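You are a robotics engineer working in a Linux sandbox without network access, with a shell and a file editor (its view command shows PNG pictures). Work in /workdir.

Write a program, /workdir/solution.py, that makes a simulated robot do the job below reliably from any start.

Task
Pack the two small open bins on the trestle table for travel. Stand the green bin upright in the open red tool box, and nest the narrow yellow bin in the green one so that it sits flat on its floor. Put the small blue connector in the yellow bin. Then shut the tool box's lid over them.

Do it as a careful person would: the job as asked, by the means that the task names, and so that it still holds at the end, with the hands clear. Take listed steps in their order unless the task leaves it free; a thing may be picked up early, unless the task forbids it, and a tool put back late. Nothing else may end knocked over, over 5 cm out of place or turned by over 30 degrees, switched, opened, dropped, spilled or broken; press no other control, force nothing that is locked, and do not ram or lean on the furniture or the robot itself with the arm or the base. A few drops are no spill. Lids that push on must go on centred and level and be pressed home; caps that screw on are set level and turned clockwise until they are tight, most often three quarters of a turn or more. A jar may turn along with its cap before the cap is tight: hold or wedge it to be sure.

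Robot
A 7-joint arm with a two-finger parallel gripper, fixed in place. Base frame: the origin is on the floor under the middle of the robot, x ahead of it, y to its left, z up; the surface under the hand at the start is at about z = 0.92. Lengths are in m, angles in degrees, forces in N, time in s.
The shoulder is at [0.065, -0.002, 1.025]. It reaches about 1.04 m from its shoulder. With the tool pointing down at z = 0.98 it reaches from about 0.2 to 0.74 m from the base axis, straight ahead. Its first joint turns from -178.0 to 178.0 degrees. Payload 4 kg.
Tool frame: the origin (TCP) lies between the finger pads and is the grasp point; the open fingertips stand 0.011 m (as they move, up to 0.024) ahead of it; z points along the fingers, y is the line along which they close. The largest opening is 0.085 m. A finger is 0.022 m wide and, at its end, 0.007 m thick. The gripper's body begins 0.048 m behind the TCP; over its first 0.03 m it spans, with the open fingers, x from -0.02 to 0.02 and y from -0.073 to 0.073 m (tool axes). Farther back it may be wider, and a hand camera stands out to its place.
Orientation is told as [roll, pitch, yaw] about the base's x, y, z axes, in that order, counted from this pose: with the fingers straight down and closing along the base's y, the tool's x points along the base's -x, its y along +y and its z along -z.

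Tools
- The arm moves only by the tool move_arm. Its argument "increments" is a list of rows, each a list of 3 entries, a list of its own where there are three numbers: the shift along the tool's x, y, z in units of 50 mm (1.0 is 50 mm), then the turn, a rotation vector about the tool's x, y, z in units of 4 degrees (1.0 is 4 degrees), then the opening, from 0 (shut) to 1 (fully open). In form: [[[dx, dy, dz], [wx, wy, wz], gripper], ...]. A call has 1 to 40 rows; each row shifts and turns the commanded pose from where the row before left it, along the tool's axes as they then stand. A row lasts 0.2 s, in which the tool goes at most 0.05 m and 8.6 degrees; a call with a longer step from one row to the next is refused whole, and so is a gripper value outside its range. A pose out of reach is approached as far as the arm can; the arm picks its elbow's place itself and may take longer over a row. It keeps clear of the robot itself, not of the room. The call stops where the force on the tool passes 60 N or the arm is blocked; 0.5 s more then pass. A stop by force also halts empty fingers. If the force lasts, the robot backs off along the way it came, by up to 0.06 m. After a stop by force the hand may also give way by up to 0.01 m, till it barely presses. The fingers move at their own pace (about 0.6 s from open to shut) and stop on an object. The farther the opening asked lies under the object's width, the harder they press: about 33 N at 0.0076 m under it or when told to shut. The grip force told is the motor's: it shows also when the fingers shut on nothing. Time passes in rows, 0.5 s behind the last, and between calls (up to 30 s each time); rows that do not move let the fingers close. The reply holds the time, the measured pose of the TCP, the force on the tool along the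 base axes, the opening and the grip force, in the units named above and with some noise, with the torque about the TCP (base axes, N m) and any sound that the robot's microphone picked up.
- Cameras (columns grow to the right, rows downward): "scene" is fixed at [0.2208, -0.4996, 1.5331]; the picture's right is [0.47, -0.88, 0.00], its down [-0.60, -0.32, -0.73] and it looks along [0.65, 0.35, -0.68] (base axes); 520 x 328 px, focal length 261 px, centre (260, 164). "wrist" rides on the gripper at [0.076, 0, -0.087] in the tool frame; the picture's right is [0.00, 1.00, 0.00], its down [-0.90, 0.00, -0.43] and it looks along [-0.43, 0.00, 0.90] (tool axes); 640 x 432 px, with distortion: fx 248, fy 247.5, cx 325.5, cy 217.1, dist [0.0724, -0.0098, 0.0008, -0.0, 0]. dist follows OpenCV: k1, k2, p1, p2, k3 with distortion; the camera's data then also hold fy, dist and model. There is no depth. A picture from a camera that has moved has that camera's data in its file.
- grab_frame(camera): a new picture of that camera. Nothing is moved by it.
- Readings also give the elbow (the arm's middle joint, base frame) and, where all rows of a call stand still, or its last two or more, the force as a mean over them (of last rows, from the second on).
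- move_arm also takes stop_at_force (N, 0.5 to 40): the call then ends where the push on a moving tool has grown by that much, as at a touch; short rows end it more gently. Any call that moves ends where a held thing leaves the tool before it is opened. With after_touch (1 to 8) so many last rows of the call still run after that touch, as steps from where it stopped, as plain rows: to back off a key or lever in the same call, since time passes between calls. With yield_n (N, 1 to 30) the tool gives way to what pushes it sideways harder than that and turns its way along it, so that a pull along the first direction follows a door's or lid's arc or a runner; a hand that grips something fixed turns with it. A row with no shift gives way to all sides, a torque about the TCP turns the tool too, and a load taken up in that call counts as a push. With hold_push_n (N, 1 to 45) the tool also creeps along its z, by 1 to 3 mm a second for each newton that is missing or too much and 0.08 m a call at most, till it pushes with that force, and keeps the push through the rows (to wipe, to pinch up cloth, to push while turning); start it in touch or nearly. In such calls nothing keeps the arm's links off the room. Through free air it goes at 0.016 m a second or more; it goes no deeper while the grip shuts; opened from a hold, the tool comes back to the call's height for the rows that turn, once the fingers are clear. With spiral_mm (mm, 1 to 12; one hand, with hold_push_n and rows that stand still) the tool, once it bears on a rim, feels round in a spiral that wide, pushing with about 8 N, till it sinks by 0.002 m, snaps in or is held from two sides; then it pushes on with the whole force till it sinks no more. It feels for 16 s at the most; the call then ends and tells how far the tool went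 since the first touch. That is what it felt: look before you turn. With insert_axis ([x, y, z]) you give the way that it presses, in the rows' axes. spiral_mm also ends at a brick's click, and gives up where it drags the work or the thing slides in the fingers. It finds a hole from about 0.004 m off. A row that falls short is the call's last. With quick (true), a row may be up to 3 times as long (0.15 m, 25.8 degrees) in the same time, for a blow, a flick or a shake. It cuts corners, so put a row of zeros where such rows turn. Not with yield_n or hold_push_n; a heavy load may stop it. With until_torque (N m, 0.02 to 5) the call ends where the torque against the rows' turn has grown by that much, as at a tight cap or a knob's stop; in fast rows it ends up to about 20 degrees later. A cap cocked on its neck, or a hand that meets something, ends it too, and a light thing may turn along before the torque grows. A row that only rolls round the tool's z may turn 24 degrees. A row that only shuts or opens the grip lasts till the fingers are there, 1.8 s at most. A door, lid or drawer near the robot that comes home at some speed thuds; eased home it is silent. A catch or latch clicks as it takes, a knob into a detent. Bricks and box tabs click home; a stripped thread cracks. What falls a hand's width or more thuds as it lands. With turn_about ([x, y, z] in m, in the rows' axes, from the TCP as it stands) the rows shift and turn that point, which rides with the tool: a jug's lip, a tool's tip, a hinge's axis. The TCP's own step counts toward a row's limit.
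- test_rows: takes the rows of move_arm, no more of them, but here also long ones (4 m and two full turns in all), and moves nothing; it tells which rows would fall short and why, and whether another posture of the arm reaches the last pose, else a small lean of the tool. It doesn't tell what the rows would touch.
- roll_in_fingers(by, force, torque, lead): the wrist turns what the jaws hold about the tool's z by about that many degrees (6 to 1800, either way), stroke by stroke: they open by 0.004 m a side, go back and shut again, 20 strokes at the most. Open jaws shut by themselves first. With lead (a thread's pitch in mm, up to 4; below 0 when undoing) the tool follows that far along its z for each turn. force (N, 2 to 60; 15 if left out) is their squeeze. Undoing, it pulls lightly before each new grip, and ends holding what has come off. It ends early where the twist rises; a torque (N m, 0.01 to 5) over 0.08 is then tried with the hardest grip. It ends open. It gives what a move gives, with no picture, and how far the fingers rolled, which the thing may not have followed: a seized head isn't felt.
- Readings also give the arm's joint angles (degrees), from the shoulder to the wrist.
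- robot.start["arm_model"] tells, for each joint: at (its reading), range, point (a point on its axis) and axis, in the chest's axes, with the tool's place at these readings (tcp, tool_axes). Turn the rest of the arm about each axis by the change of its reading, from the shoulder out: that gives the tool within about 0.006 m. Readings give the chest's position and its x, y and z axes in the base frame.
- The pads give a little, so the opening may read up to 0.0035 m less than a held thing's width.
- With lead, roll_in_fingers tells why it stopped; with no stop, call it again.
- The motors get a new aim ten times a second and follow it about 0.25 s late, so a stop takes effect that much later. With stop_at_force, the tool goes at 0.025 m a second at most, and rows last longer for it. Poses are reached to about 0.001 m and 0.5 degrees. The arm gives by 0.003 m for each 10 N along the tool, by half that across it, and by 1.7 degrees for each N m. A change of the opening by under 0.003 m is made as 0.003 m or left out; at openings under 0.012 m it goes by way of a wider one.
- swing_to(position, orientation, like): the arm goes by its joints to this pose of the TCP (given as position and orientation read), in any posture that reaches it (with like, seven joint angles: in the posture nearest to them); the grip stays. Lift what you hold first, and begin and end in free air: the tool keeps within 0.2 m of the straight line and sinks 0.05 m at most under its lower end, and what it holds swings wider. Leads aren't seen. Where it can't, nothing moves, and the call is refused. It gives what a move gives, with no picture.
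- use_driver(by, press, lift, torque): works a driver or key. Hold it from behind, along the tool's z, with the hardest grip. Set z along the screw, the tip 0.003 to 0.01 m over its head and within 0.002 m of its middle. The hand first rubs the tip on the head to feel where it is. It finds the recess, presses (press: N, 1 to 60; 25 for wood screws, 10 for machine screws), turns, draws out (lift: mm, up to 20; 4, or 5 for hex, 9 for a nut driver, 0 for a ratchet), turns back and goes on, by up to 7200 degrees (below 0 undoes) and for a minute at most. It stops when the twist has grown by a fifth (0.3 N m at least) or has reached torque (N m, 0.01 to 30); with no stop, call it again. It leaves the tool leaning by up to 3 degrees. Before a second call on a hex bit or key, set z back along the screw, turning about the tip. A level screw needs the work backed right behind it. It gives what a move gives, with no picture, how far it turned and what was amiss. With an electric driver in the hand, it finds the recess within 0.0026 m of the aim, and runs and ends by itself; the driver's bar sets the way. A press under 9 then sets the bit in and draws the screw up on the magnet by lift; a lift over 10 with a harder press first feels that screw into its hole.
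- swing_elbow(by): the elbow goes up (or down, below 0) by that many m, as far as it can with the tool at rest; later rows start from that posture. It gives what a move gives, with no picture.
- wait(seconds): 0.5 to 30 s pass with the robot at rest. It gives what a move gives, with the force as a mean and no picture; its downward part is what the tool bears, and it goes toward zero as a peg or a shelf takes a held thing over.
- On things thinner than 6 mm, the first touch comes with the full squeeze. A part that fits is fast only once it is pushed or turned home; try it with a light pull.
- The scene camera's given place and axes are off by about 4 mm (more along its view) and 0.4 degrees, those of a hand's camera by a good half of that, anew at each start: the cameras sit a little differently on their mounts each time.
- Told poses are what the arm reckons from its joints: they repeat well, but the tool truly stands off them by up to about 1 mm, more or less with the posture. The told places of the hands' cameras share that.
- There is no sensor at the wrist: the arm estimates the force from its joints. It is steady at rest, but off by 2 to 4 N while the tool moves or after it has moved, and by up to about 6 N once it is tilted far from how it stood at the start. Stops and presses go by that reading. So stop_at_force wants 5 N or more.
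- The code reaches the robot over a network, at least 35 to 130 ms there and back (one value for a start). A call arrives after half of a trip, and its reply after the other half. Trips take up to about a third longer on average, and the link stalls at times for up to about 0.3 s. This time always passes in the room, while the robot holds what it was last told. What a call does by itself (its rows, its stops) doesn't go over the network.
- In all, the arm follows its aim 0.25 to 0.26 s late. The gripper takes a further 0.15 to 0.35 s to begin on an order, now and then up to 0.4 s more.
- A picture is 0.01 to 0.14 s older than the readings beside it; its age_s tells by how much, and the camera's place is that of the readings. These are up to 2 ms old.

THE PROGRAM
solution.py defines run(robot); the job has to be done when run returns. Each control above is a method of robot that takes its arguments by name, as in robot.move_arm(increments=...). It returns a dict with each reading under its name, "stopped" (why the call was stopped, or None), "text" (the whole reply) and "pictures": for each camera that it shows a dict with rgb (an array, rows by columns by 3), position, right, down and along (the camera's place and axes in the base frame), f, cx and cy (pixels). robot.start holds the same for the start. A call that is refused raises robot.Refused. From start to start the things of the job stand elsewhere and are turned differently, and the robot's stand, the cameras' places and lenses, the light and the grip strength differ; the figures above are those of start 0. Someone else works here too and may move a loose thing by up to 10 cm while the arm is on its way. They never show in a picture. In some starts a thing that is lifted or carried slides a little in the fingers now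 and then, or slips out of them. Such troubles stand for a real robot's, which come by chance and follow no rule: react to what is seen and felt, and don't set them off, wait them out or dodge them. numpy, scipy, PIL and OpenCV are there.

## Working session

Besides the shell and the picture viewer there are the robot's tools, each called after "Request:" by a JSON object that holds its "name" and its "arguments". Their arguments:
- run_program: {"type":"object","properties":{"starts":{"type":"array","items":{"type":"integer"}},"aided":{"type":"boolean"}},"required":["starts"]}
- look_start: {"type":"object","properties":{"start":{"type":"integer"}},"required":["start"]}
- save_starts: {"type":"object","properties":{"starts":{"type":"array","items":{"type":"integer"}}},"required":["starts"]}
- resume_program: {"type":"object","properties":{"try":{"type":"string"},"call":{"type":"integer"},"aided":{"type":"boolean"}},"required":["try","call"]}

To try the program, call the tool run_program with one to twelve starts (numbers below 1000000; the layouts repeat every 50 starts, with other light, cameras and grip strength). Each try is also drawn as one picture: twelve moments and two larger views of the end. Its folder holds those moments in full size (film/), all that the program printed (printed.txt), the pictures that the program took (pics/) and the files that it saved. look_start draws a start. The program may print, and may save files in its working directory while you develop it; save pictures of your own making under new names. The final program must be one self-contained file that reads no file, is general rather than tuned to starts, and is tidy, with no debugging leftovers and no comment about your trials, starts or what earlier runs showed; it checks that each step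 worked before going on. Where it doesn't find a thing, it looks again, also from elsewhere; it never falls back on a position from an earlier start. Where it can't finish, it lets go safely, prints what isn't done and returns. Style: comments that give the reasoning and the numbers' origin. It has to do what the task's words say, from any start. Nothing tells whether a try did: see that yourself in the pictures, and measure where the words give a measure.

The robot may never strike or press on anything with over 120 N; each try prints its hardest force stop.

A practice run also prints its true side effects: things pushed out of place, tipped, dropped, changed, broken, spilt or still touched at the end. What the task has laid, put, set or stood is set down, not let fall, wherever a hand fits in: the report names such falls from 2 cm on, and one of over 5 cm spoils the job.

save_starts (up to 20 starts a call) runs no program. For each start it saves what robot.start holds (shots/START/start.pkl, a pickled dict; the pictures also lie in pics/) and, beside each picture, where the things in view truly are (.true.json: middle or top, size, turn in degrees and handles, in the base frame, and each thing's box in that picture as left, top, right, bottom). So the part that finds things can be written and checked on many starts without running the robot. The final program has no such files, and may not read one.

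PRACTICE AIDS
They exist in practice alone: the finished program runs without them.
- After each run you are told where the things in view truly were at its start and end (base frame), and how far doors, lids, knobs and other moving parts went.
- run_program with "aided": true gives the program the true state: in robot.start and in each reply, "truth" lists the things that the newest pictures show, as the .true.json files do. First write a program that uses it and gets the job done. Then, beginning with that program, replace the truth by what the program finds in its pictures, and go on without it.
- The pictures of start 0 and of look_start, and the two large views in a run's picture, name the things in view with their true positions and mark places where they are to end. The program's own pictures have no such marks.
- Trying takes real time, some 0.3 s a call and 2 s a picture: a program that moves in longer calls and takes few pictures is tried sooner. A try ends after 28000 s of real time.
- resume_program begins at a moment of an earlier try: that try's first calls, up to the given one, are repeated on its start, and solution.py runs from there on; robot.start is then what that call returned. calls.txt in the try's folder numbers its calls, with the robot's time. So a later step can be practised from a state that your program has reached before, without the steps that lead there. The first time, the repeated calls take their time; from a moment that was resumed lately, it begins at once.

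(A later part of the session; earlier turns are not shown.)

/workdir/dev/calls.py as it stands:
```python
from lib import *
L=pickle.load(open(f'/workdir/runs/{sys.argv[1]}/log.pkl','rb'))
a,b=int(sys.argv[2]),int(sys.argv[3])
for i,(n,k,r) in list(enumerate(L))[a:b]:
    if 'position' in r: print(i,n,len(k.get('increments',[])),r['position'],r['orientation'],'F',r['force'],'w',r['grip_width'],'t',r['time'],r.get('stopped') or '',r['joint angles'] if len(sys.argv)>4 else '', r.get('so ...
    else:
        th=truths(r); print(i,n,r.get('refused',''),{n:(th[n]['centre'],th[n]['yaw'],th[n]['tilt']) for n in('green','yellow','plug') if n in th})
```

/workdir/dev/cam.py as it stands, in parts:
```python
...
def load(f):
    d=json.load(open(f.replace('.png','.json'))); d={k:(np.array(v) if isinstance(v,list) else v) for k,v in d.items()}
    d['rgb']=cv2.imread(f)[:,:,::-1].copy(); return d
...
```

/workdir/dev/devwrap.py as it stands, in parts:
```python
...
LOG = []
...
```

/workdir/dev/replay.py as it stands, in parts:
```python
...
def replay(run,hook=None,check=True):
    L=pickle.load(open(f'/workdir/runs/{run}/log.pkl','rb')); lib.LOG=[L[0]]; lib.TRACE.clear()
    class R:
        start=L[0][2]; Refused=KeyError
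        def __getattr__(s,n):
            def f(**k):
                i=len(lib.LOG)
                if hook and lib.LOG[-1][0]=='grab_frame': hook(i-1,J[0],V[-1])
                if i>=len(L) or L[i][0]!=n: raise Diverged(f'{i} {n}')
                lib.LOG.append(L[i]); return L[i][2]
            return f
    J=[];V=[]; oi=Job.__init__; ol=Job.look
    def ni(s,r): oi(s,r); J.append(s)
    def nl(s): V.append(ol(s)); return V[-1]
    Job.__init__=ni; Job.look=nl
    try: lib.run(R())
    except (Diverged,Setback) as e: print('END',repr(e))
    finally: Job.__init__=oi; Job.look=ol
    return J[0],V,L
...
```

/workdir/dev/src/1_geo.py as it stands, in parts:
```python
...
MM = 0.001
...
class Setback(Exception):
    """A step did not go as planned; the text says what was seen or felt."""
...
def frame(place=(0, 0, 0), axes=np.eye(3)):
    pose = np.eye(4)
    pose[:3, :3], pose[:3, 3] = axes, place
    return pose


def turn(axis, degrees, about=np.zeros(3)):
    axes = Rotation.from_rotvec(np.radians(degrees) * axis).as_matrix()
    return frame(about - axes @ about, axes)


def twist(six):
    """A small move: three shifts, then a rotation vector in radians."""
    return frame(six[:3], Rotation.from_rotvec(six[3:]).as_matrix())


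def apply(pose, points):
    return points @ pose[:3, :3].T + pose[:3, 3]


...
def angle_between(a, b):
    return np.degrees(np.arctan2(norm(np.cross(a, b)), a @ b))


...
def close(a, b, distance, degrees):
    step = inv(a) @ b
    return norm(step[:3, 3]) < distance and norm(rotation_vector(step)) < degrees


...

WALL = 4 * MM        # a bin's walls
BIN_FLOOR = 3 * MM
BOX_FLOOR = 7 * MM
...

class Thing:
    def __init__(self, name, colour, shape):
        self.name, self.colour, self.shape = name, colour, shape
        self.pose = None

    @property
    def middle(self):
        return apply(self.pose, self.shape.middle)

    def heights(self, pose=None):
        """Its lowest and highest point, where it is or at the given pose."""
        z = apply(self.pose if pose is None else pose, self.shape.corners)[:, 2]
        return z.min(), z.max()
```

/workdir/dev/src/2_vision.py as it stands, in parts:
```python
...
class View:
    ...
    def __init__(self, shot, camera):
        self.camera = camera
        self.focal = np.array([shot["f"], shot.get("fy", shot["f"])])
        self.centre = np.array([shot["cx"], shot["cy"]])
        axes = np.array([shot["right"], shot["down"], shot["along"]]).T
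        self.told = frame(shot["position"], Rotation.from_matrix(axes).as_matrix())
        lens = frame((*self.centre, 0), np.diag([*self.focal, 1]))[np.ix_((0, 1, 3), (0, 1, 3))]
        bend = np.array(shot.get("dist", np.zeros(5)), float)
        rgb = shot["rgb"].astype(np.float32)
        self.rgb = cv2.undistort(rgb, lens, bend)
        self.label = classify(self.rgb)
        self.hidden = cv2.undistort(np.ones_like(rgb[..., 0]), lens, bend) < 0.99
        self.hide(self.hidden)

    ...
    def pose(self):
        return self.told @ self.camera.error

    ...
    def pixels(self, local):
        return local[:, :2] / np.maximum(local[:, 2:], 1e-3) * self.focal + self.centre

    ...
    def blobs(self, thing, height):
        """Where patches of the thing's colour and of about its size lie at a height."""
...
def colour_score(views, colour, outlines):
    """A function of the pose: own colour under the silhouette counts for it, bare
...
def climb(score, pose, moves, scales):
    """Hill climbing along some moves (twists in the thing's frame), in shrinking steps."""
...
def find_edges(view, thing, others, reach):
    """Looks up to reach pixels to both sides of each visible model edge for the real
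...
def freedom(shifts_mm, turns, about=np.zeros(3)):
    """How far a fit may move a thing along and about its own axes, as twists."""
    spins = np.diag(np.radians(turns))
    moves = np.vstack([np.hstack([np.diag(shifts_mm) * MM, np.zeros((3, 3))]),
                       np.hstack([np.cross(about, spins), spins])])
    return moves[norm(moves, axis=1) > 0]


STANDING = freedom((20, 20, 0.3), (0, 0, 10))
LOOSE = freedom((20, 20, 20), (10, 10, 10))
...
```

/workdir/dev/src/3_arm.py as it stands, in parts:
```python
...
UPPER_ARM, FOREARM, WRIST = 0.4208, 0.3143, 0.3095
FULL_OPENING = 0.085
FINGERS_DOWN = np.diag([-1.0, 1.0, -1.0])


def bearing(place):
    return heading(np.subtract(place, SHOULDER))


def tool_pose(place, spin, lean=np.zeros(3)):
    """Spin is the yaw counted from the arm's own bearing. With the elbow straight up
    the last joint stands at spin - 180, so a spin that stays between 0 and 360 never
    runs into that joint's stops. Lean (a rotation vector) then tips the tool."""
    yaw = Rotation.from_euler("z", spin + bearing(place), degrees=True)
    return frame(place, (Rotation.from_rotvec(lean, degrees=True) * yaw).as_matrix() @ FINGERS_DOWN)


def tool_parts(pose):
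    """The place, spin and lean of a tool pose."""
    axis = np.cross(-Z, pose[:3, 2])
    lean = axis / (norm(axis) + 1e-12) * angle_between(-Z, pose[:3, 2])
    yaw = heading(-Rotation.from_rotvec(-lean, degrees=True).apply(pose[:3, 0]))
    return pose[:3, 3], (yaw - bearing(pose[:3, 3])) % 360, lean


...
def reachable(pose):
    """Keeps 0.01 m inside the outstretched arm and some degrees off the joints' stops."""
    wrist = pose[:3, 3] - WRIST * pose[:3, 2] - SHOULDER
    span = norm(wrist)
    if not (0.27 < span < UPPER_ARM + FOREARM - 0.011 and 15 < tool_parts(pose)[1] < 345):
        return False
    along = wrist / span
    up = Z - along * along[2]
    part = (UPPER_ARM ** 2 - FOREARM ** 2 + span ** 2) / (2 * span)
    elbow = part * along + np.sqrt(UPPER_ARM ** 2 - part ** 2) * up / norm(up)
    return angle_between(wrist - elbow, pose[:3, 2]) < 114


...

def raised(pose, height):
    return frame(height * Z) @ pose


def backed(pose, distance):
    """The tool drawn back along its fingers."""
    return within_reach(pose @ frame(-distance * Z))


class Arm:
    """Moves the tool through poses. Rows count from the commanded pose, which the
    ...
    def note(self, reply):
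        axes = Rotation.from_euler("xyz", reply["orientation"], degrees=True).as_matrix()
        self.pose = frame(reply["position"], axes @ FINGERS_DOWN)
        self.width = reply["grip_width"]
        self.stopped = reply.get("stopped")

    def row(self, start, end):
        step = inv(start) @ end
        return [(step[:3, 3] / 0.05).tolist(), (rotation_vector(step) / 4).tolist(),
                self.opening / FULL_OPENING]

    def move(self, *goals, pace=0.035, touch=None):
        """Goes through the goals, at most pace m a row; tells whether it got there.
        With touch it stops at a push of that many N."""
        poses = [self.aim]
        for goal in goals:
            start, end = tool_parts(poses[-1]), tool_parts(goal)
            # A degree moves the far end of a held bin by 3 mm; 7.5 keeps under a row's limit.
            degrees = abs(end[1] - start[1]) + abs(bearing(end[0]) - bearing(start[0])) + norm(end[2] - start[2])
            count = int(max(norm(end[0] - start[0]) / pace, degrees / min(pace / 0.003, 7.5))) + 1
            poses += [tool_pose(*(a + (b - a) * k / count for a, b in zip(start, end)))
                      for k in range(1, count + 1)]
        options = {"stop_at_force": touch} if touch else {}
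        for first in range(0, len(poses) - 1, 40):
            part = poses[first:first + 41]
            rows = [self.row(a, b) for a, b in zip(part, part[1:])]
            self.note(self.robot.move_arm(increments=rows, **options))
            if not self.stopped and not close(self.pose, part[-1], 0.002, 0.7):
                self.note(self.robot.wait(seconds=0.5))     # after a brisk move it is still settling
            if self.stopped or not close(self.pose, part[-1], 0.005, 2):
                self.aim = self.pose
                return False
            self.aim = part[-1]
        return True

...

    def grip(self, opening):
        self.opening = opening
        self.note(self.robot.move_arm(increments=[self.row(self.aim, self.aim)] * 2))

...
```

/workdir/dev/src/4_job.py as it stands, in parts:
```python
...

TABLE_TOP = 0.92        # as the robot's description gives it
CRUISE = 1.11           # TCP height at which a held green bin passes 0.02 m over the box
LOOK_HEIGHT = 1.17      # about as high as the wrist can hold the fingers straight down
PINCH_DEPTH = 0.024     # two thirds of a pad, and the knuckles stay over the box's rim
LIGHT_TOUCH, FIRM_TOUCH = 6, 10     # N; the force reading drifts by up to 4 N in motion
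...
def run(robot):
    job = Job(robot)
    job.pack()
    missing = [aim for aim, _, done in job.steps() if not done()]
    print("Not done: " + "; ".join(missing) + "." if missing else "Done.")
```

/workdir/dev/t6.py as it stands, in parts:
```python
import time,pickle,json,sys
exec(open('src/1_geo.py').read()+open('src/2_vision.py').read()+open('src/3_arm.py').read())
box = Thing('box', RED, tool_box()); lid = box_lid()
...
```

View /workdir/dev/c.png

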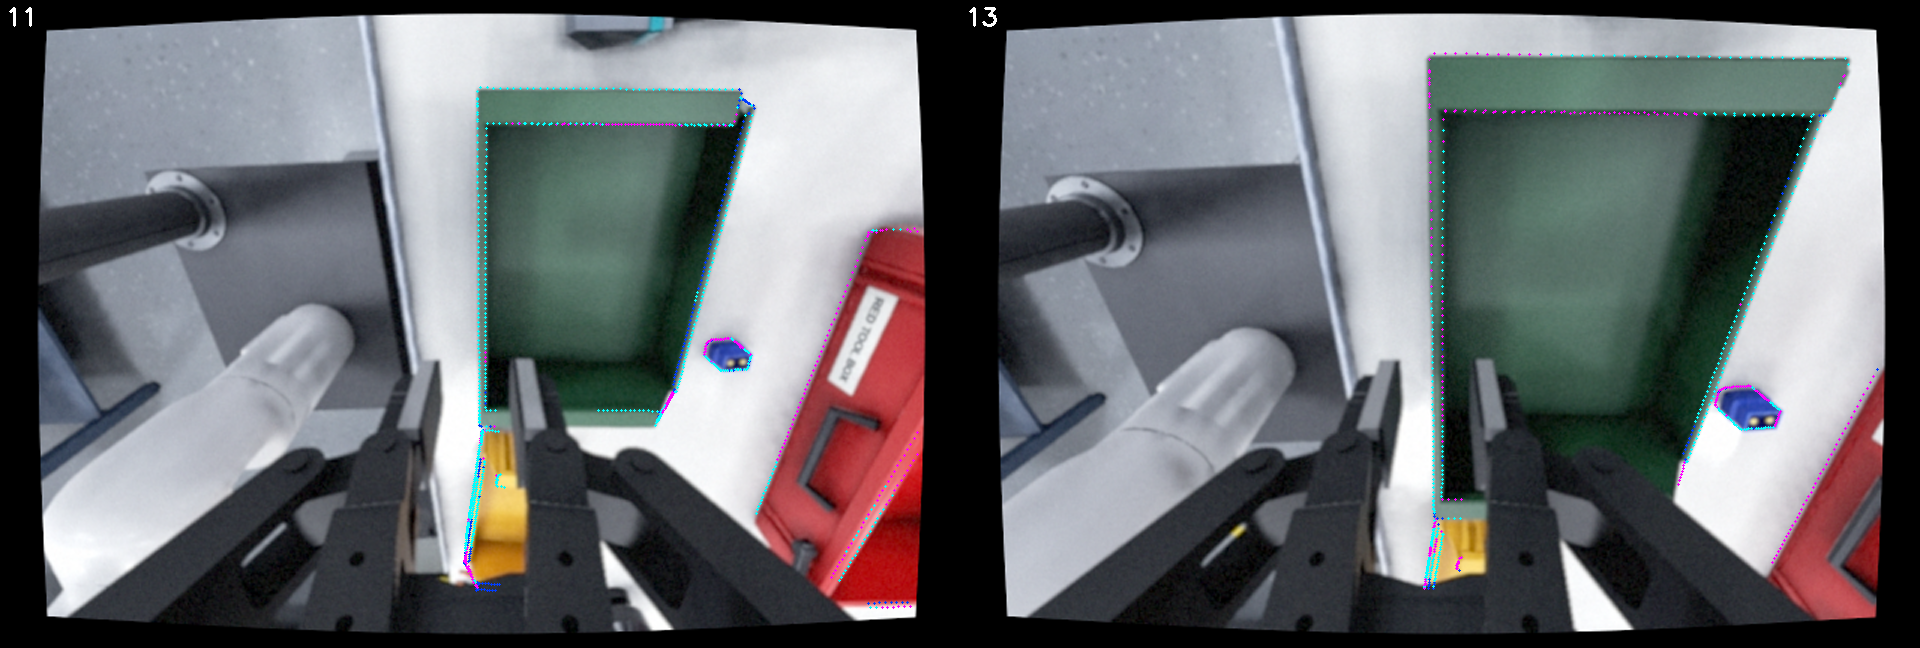

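```bash
cd /workdir/dev; cat > replay_patch.py <<'E'
s=open('replay.py').read()
s=s.replace("if i>=len(L) or L[i][0]!=n: raise","if n=='wait' and i<len(L) and L[i][0]!=n: return L[i-1][2]\n                while n!='wait' and i<len(L) and L[i][0]=='wait': lib.LOG.append(L[i]); i+=1\n                if i>=len(L) or L[i][0]!=n: raise")
s=s.replace("    J=[];V=[];","    oc=Arm.move\n    J=[];V=[];")
open('replay.py','w').write(s)
E
python replay_patch.py; python replay.py 010_start8 1.5 24 29
```

```text
END Diverged('done')
```

View /workdir/dev/c.png

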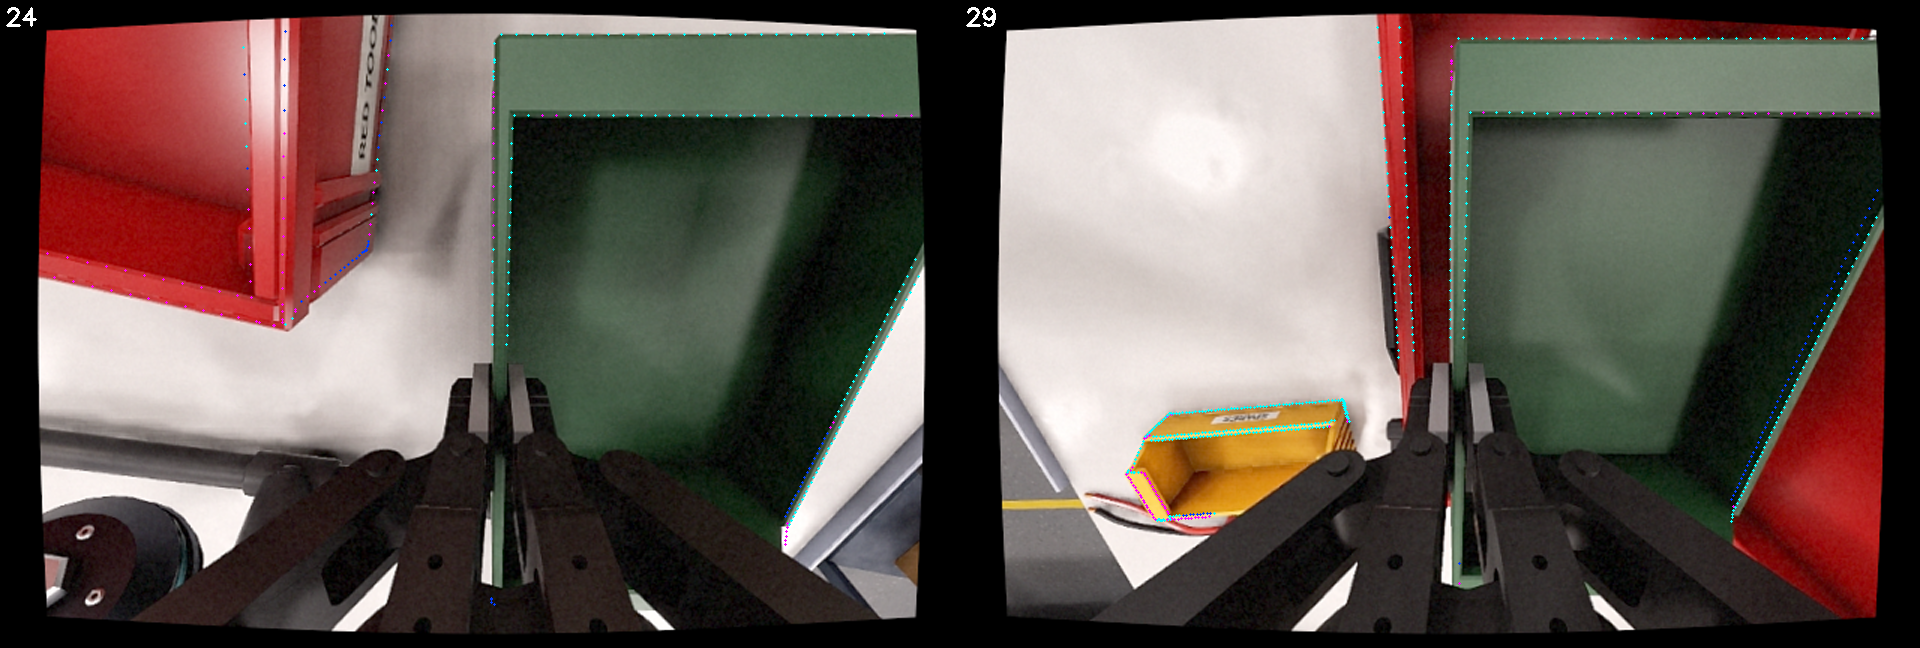

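```bash
cd /workdir/dev; python calls.py 010_start0 78 100 q | cut -c1-250; python - <<'E'
import pickle
L=pickle.load(open('/workdir/runs/010_start0/log.pkl','rb'))
print(L[86][1]); print(L[86][2]['text']); print(L[87][2]['text'])
E
tail -32 ../runs/010_start0/trace.txt | cut -c1-200
```

```text
78 move_arm 5 [0.5584, -0.1073, 1.0576] [-0.5, -0.1, -165.5] F [-2.0, 1.0, 0.8] w 0.0181 t 134.0  [-13.1, 28.2, -1.0, 67.0, 0.1, 85.1, 26.7] 
79 move_arm 8 [0.7418, -0.0503, 1.0609] [2.2, 8.7, -166.4] F [-1.1, -1.2, 1.1] w 0.0181 t 141.5  [-4.7, 52.2, -0.2, 22.3, -0.5, 96.5, 17.9] 
80 grab_frame  {'green': ([0.735, -0.052, 0.967], 89.0, 0), 'yellow': ([0.742, -0.051, 0.958], 89.0, 0), 'plug': ([0.746, -0.05, 1.045], -167.0, 9)}
81 move_arm 13 [0.7406, -0.051, 1.0003] [0.6, 3.4, -166.2] F [-0.1, 0.2, 0.1] w 0.0181 t 145.1  [-4.6, 57.7, -0.1, 21.4, -0.4, 97.5, 18.3] 
82 move_arm 6 [0.7413, -0.0515, 0.9724] [0.0, 1.6, -166.3] F [-1.3, -0.2, 1.8] w 0.0181 t 146.9  [-4.7, 59.9, -0.1, 21.7, -0.4, 96.8, 18.3] 
83 move_arm 16 [0.7412, -0.0513, 0.9634] [0.2, 1.4, -166.3] F [-2.8, 0.9, 7.2] w 0.0181 t 150.6  [-4.5, 59.8, 0.0, 23.6, -0.3, 95.2, 18.2] 
84 wait 0 [0.7414, -0.0513, 0.9634] [0.2, 1.4, -166.3] F [-2.9, 0.8, 7.1] w 0.0181 t 151.7  [-4.5, 59.9, 0.0, 23.4, -0.3, 95.3, 18.2] 
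85 move_arm 2 [0.7414, -0.0513, 0.9636] [0.2, 1.4, -166.3] F [-1.8, 0.2, 1.2] w 0.0269 t 153.6  [-4.5, 59.8, 0.0, 23.4, -0.3, 95.3, 18.3] 
86 move_arm 7 [0.7414, -0.0512, 0.9891] [0.4, 2.7, -166.2] F [-1.1, 0.3, 1.7] w 0.0269 t 155.7  [-4.6, 58.6, 0.0, 21.5, -0.4, 97.2, 18.3] 
87 wait 0 [0.7412, -0.0512, 0.9883] [0.4, 2.6, -166.2] F [-1.5, 0.5, 1.1] w 0.0269 t 156.7  [-4.6, 58.6, -0.1, 21.5, -0.4, 97.2, 18.3] 
88 move_arm 2 [0.7412, -0.0512, 0.9884] [0.4, 2.6, -166.2] F [-1.4, 0.4, 1.0] w 0.0269 t 157.7  [-4.6, 58.6, -0.1, 21.5, -0.4, 97.2, 18.3] 
89 move_arm 32 [0.4487, -0.0864, 1.1708] [0.1, -0.1, 78.3] F [-2.4, 1.0, 0.1] w 0.0601 t 164.7  [-1.8, 11.9, 14.8, 70.3, -3.1, 98.3, -85.9] 
90 move_arm 12 [0.8284, -0.016, 1.2385] [-54.7, 0.2, 89.4] F [-2.1, -2.1, -1.3] w 0.0601 t 167.7  [4.0, 28.7, 10.9, 57.2, -10.8, 40.0, -83.0] 
91 move_arm 15 [0.8863, -0.018, 1.1981] [-54.8, 0.2, 89.3] F [-2.3, -2.2, 0.4] w 0.0601 t 171.3  [2.8, 38.1, 10.6, 48.4, -12.2, 39.3, -82.9] 
92 move_arm 40 [0.6621, -0.0159, 1.1107] [-43.8, 0.1, 89.4] F [-1.4, -2.0, -1.6] w 0.0601 t 183.2  [6.8, 12.3, 11.1, 96.7, -8.7, 27.7, -81.3] 
93 move_arm 12 [0.6303, -0.0155, 1.0482] [-45.0, 0.1, 89.5] F [-2.2, -0.6, -0.4] w 0.0601 t 186.8  [3.7, 11.8, 7.2, 110.9, -13.3, 12.8, -76.0] 
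94 move_arm 6 [0.6017, -0.0146, 1.0767] [-45.0, 0.1, 89.5] F [-1.6, -0.4, -2.1] w 0.0601 t 188.6  [7.0, 6.0, 10.4, 112.0, -9.1, 17.3, -80.0] 
95 move_arm 3 [0.6022, -0.0151, 1.1578] [-44.9, 0.1, 89.5] F [-1.7, -2.4, -2.3] w 0.0601 t 189.8  [8.9, 2.0, 11.9, 100.6, -3.6, 32.6, -85.5] 
96 move_arm 8 [0.4489, -0.086, 1.1721] [0.0, 0.0, 77.3] F [-2.3, 0.8, 0.0] w 0.0601 t 192.0  [1.2, 11.9, 18.6, 70.3, -3.8, 98.4, -86.1] 
97 wait 0 [0.449, -0.0858, 1.1717] [0.2, 0.1, 77.4] F [-2.8, 0.7, -0.1] w 0.0601 t 193.0  [1.2, 12.1, 18.6, 70.1, -3.7, 98.6, -86.1] 
98 grab_frame  {'green': ([0.735, -0.052, 0.967], 89.0, 0), 'yellow': ([0.742, -0.051, 0.958], 89.0, 0), 'plug': ([0.743, -0.051, 0.947], -166.0, 0)}
99 move_arm 8 [0.449, -0.0861, 1.1716] [-0.1, 0.0, 17.5] F [-0.6, -0.8, -0.8] w 0.0601 t 195.4  [7.1, 12.2, 26.7, 70.6, -5.4, 98.4, -144.2] 
{'increments': [[[-2.220446049250313e-15, -5.551115123125783e-16, -0.08571428571428674], [-0.016563058633965334, 0.05094616299047638, -0.00022733899833915407], 0.3188235294117647], [[0.0003048596292032357, 9.91152992996236e-05, -0.08571368625997833], [-0.016563328961965797, 0.05094607512315715, -0.00022722099466359333], 0.3188235294117647], [[0.000609712896553205, 0.00019823566458687658, -0.08571188790544415], [-0.016563598879435183, 0.05094598737351185, -0.00022710267397061344], 0.3188235294117647], [[0.0009145555402523264, 0.00029735970184185945, -0.08570889067583298], [-0.016563868388778623, 0.05094589975560667, -0.00022698403622241253], 0.3188235294117647], [[0.0012193832987428266, 0.0003964860169408668, -0.08570469461306907], [-0.016564137490375188, 0.05094581226932426, -0.0002268650813834325], 0.3188235294117647], [[0.001524191910715622, 0.0004956132156680448, -0.08569929977584323], [-0.016564406184604162, 0.050945724914549156, -0.0002267458094809916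], 0.3188235294117647], [[0.0018289771151303036, 0.0005947399037303791, -0.08569270623961733], [-0.01656467447184451, 0.05094563769116512, -0.00022662622047336703], 0.3188235294117647]], 'stop_at_force': 10}
time: 155.7
position: [0.7414, -0.0512, 0.9891]
orientation: [0.4, 2.7, -166.2]
force: [-1.1, 0.3, 1.7]
ft_torque: [0.02, -0.18, -0.32]
grip_width: 0.0269
grasp_force: 0.1
joint angles: [-4.6, 58.6, 0.0, 21.5, -0.4, 97.2, 18.3]
elbow: [0.4169, -0.034, 1.244]
joints allow a turn about the tool's z of: [200.0, -160.0]
chest position: [0.0, 0.0001, 1.025]
chest axes: [[1.0, 0.0, 0.0], [0.0, 1.0, 0.0], [0.0, 0.0, 1.0]]
time: 156.7
position: [0.7412, -0.0512, 0.9883]
orientation: [0.4, 2.6, -166.2]
force: [-1.5, 0.5, 1.1]
mean force: [-1.44, 0.47, 1.04]
ft_torque: [0.04, -0.25, -0.39]
grip_width: 0.0269
grasp_force: 0.1
joint angles: [-4.6, 58.6, -0.1, 21.5, -0.4, 97.2, 18.3]
elbow: [0.418, -0.0342, 1.2441]
chest position: [0.0, 0.0001, 1.025]
chest axes: [[1.0, 0.0, 0.0], [0.0, 1.0, 0.0], [0.0, 0.0, 1.0]]
track 56 yellow 0.92 140 [0.2 -0.1 2.4 -0.0 0.2 -0.0] err [-0.0 2.4 2.1] yaw -0.0 tilt 4.0/4
hold [0.2 -31.9 50.9 -0.1 -179.2 -0.0] 4.00
track 56 green  0.48 123 [0.2 0.1 0.0 -0.0 0.0 -0.3] err [-1.2 2.3 -0.9] yaw -0.3 tilt 1.1/0
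steer [0.0 -0.2 2.3 -0.0 0.2 0.2]
track 60 yellow 0.79 117 [0.9 -0.2 -3.3 0.0 0.1 0.0] err [-0.0 2.1 2.4] yaw -0.3 tilt 1.0/1
hold [-0.7 -32.0 54.1 -0.1 -179.1 -0.0] 4.00
track 60 green  0.35 71 [0.8 1.3 -0.0 -0.0 0.0 0.9] err [-2.5 3.1 -0.8] yaw 0.6 tilt 1.1/0
steer [0.9 -0.2 -3.3 -0.0 0.1 0.0]
set down 2.97 stopped in row 8: the force on the tool changed by as much as was asked; the commanded pose now lies on the row's line, as far along as the tool got
track 69 yellow 0.74 839 [-0.5 -2.8 -2.8 -2.1 0.5 0.0] err [1.1 1.5 -1.2] yaw -0.3 tilt 1.9/0
stands_in green bin [-0.4 4.8 6.0 1.8 0.3 179.3]
stands_in yellow bin [-0.1 -10.4 3.2 -2.1 0.8 -0.0]
stands_in blue connector [-60.3 182.3 -2.9 1.5 1.5 -73.1]
roomiest 7.85 (np.float64(8.0), np.float64(0.15281245741599195), np.int64(0), (np.float64(207.50624233487855), array([ 0., -0.,  0.]))) 0.03
track 71 blue c 0.80 67 [0.1 0.1 0.0 0.0 0.0 -1.6] err [0.7 0.7 0.0] yaw 179.0 tilt 0.0/0
track 73 blue c 0.61 50 [-1.7 -0.9 -0.0 0.0 0.0 0.8] err [-0.7 -0.6 -0.0] yaw 179.7 tilt 0.0/0
grip 18.10
roomiest 3.98 (np.float64(4.23493634446911), np.float64(0.25000000000000006), np.int64(0), (np.float64(197.81393930983748), array([-0.07200782, -0.99740407,  0.        ]))) 0.03
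track 80 yellow 0.60 278 [-1.4 1.7 0.1 0.0 -0.0 0.1] err [-0.6 0.2 -1.2] yaw -0.2 tilt 1.9/0
set down 2.65 None
SETBACK 87 the arm fell short of its aim
stands_in green bin [-0.4 4.8 6.0 1.8 0.3 179.3]
stands_in yellow bin [-1.5 -8.7 3.2 -2.1 0.8 0.1]
stands_in blue connector [-0.5 0.1 5.7 0.4 0.4 -75.1]
lid 0 0.51 174.00 -0.59
lid 0 0.51 174.00 -0.59
stands_in green bin [-0.4 4.8 6.0 1.8 0.3 179.3]
stands_in yellow bin [-1.5 -8.7 3.2 -2.1 0.8 0.1]
stands_in blue connector [-0.5 0.1 5.7 0.4 0.4 -75.1]
stands_in green bin [-0.4 4.8 6.0 1.8 0.3 179.3]
stands_in yellow bin [-1.5 -8.7 3.2 -2.1 0.8 0.1]
stands_in blue connector [-0.5 0.1 5.7 0.4 0.4 -75.1]
```

```bash
cd /workdir/dev; cp -r src src_v1; python - <<'E'
def sub(path, pairs):
    s=open(path).read()
    for a,b in pairs:
        if isinstance(a,tuple):
            i=s.index(a[0]); j=s.index(a[1],i) if a[1] else len(s); s=s[:i]+b+s[j:]
        else:
            assert s.count(a)==1,(path,a,s.count(a)); s=s.replace(a,b)
    open(path,'w').write(s)
open('sub.py','w').write('''def sub(path, pairs):
    path='/workdir/dev/src/'+path
    s=open(path).read()
    for a,b in pairs:
        if isinstance(a,tuple):
            assert s.count(a[0])==1,(path,a,s.count(a[0]))
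            i=s.index(a[0]); j=s.index(a[1],i) if a[1] else len(s); s=s[:i]+b+s[j:]
        else:
            assert s.count(a)==1,(path,a,s.count(a)); s=s.replace(a,b)
    open(path,'w').write(s)
''')
from sub import sub
sub('1_geo.py',[(("class Thing:",None),'''class Thing:
    """Something on the table. Its pose is None while its place is not known."""

    def __init__(self, name, colour, shape, floor=None):
        self.name, self.colour, self.shape, self.floor = name, colour, shape, floor
        self.pose = None

    @property
    def middle(self):
        return apply(self.pose, self.shape.middle)

    @property
    def tilt(self):
        return angle_between(self.pose[:3, 2], Z)

    def heights(self, pose=None):
        """Its lowest and highest point, where it is or at the given pose."""
        z = apply(self.pose if pose is None else pose, self.shape.corners)[:, 2]
        return z.min(), z.max()

    def encloses(self, place):
        """Whether the place lies over its foot."""
        return (np.abs(apply(inv(self.pose), place)[:2]) < self.shape.corners.max(0)[:2]).all()
''')])
sub('2_vision.py',[
("        self.camera = camera\n","        self.camera, self.wobble = camera, np.eye(4)\n"),
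("return self.told @ self.camera.error","return self.told @ self.camera.error @ self.wobble"),
(("STANDING = freedom(",None),'''def sliding(pose):
    """The freedom of a thing that rests on something level, whichever way up it is."""
    return freedom((20, 20, 0.3), (0, 0, 10)) @ np.kron(np.eye(2), pose[:3, :3])


LOOSE = freedom((20, 20, 20), (10, 10, 10))
HINGED = freedom((0, 0, 0), (10, 0, 0))
MOUNT_PLAY = freedom((3, 3, 4), (0.3, 0.3, 0.3))          # the stated error of the hand's camera
ARM_PLAY = freedom((0.6, 0.6, 0.6), (0.1, 0.1, 0.1))      # and of the arm, which differs with its posture


def refine(views, moves, scenery, camera=None, reaches=(8, 5, 3, 2, 2)):
    """Fits things ({thing: its freedom}) to the edges in the views, by robust least
    squares. Several views may each wobble a little to agree; given a camera, its
    mounting error is fitted too. Returns for each thing the share and the number
    of its visible edge points that end within a pixel of a real edge."""
    things = list(moves)
    bases = {**moves, "mount": MOUNT_PLAY * bool(camera), **dict.fromkeys(views, ARM_PLAY * (len(views) > 1))}
    ends = np.cumsum([len(basis) for basis in bases.values()])
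    spans = {key: slice(end - len(bases[key]), end) for key, end in zip(bases, ends)}
    starts, mount = [thing.pose for thing in things], camera and camera.error
    state = np.zeros(ends[-1])

    def update():
        steps = {key: twist(state[spans[key]] @ bases[key]) for key in bases}
        for thing, start in zip(things, starts):
            thing.pose = start @ steps[thing]
        for view in views:
            view.wobble = steps[view]
        if camera:
            camera.error = mount @ steps["mount"]

    update()
    for reach in reaches:
        matches = [(thing, view, find_edges(view, thing, [t for t in scenery if t is not thing], reach))
                   for thing in things for view in views]
        for _ in range(3):
            normal, pull = np.eye(len(state)), -state
            hits, tried = dict.fromkeys(things, 0), dict.fromkeys(things, 1)
            for thing, view, (points, found, normals, count) in matches:
                relative = inv(view.pose) @ thing.pose
                local = apply(relative, points)
                miss = ((view.pixels(local) - found) * normals).sum(1)
                slope = normals * view.focal / local[:, 2:]
                slope = np.column_stack([slope, -(slope * local[:, :2]).sum(1) / local[:, 2]])
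                own = slope @ relative[:3, :3]
                rows = np.zeros((len(points), len(state)))
                rows[:, spans[thing]] = np.hstack([own, np.cross(points, own)]) @ bases[thing].T
                for key in ("mount", view):
                    rows[:, spans[key]] = -np.hstack([slope, np.cross(local, slope)]) @ bases[key].T
                # Neighbouring points err alike, so each counts as if good to only 2 pixels.
                weight = 0.25 / (1 + (4 * miss / reach) ** 2)
                normal += rows.T @ (rows * weight[:, None])
                pull -= rows.T @ (weight * miss)
                hits[thing] += (np.abs(miss) < 1).sum()
                tried[thing] += count
            state += np.linalg.solve(normal, pull)
            update()
    return {thing: (hits[thing] / tried[thing], hits[thing]) for thing in things}


def rough_poses(views, thing, level_at, lying=np.eye(4), outlines=None):
    """Poses on a level surface that explain the thing's colour in the views, best
    first. level_at tells that surface's height at a place."""
    shape = thing.shape
    score = colour_score(views, thing.colour, outlines or [shape.outline])
    bottom = apply(lying, shape.corners)[:, 2].min()
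    middle = apply(lying, shape.middle)
    lying = frame((-middle[0], -middle[1], -bottom)) @ lying
    seeds = []
    for place in (p for view in views for p in view.blobs(thing, TABLE_TOP + middle[2] - bottom)):
        if norm(place[:2]) < 1 and all(norm(place - seed) > shape.size[0] / 4 for seed in seeds):
            seeds.append(place)

    def level_score(pose):
        return score(pose @ lying)

    moves = freedom(np.array([1, 1, 0]) * shape.size[0] / 8 / MM, (0, 0, 10))
    tries = [climb(level_score, frame((*seed[:2], level_at(seed))) @ turn(Z, yaw), moves[:2], (1,))
             for seed in seeds for yaw in range(0, 360, 30)]
    tries = [climb(level_score, raised(pose, level_at(pose[:3, 3]) - pose[2, 3]), moves, (1, 0.4, 0.15))
             for _, pose in sorted(tries, key=lambda pair: -pair[0])[:4]]
    poses = []
    for value, pose in sorted(tries, key=lambda pair: -pair[0]):
        if value > 0 and not any(close(pose @ lying, other, 0.01, 10) for other in poses):
            poses.append(pose @ lying)
    return poses
''')])
sub('1_geo.py',[("def apply(pose, points):",'''def raised(pose, height):
    return frame(height * Z) @ pose


def apply(pose, points):'''),
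("WALL = 4 * MM        # a bin's walls\n","TABLE_TOP = 0.92     # as the robot's description gives it\nWALL = 4 * MM        # a bin's walls\n")])
sub('3_arm.py',[(("def raised(pose","def backed("),""),
('"""Keeps 0.01 m inside the outstretched arm and some degrees off the joints\' stops."""','"""Keeps the elbow bent by 24 degrees (it won\'t straighten past 21) and the\n    other joints some degrees off their stops."""'),
("FOREARM - 0.011","FOREARM - 0.0155"),
("        self.stopped = reply.get(\"stopped\")","        self.stopped = (reply.get(\"stopped\") or \"\").split(\";\")[0]"),
(("    def move(self","    def grip("),'''    def run(self, goals, pace, **options):
        """Goes through the goals, at most pace m a row, till something stops it."""
        poses = [self.aim]
        for goal in goals:
            start, end = tool_parts(poses[-1]), tool_parts(goal)
            # A degree moves the far end of a held bin by 3 mm; 7.5 keeps under a row's limit.
            degrees = abs(end[1] - start[1]) + abs(bearing(end[0]) - bearing(start[0])) + norm(end[2] - start[2])
            count = int(max(norm(end[0] - start[0]) / pace, degrees / min(pace / 0.003, 7.5))) + 1
            poses += [tool_pose(*(a + (b - a) * k / count for a, b in zip(start, end)))
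                      for k in range(1, count + 1)]
        for first in range(0, len(poses) - 1, 40):
            part = poses[first:first + 41]
            self.note(self.robot.move_arm(increments=[self.row(a, b) for a, b in zip(part, part[1:])], **options))
            self.aim = self.pose if self.stopped else part[-1]
            if self.stopped:
                return

    def go(self, *goals, pace=0.035):
        """A move through free air. A stop leaves the commanded pose known only to
        some mm; that shows here, as a miss that stays, and is made good."""
        for _ in range(2):
            self.run(goals, pace)
            if self.stopped:
                raise Setback(self.stopped)
            if not close(self.pose, self.aim, 0.002, 0.7):
                self.note(self.robot.wait(seconds=0.5))     # after a brisk move it is still settling
            if close(self.pose, self.aim, 0.003, 1.5):
                return
            self.aim, goals = self.pose, goals[-1:]
        raise Setback("the arm fell short of its aim")

    def feel(self, *goals, pace=0.005, touch=FIRM_TOUCH):
        """A move between the things; it ends at a push of touch N, and tells if it did not."""
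        self.run(goals, pace, stop_at_force=touch)
        return not self.stopped

'''),
("FULL_OPENING = 0.085\n","FULL_OPENING = 0.085\nLIGHT_TOUCH, FIRM_TOUCH = 6, 10     # N; the force reading drifts by up to 4 N in motion\n")])
E
grep -n "TABLE_TOP =\|LIGHT_TOUCH," src/*
```

```text
src/1_geo.py:144:TABLE_TOP = 0.92     # as the robot's description gives it
src/3_arm.py:8:LIGHT_TOUCH, FIRM_TOUCH = 6, 10     # N; the force reading drifts by up to 4 N in motion
src/4_job.py:4:TABLE_TOP = 0.92        # as the robot's description gives it
src/4_job.py:8:LIGHT_TOUCH, FIRM_TOUCH = 6, 10     # N; the force reading drifts by up to 4 N in motion
```

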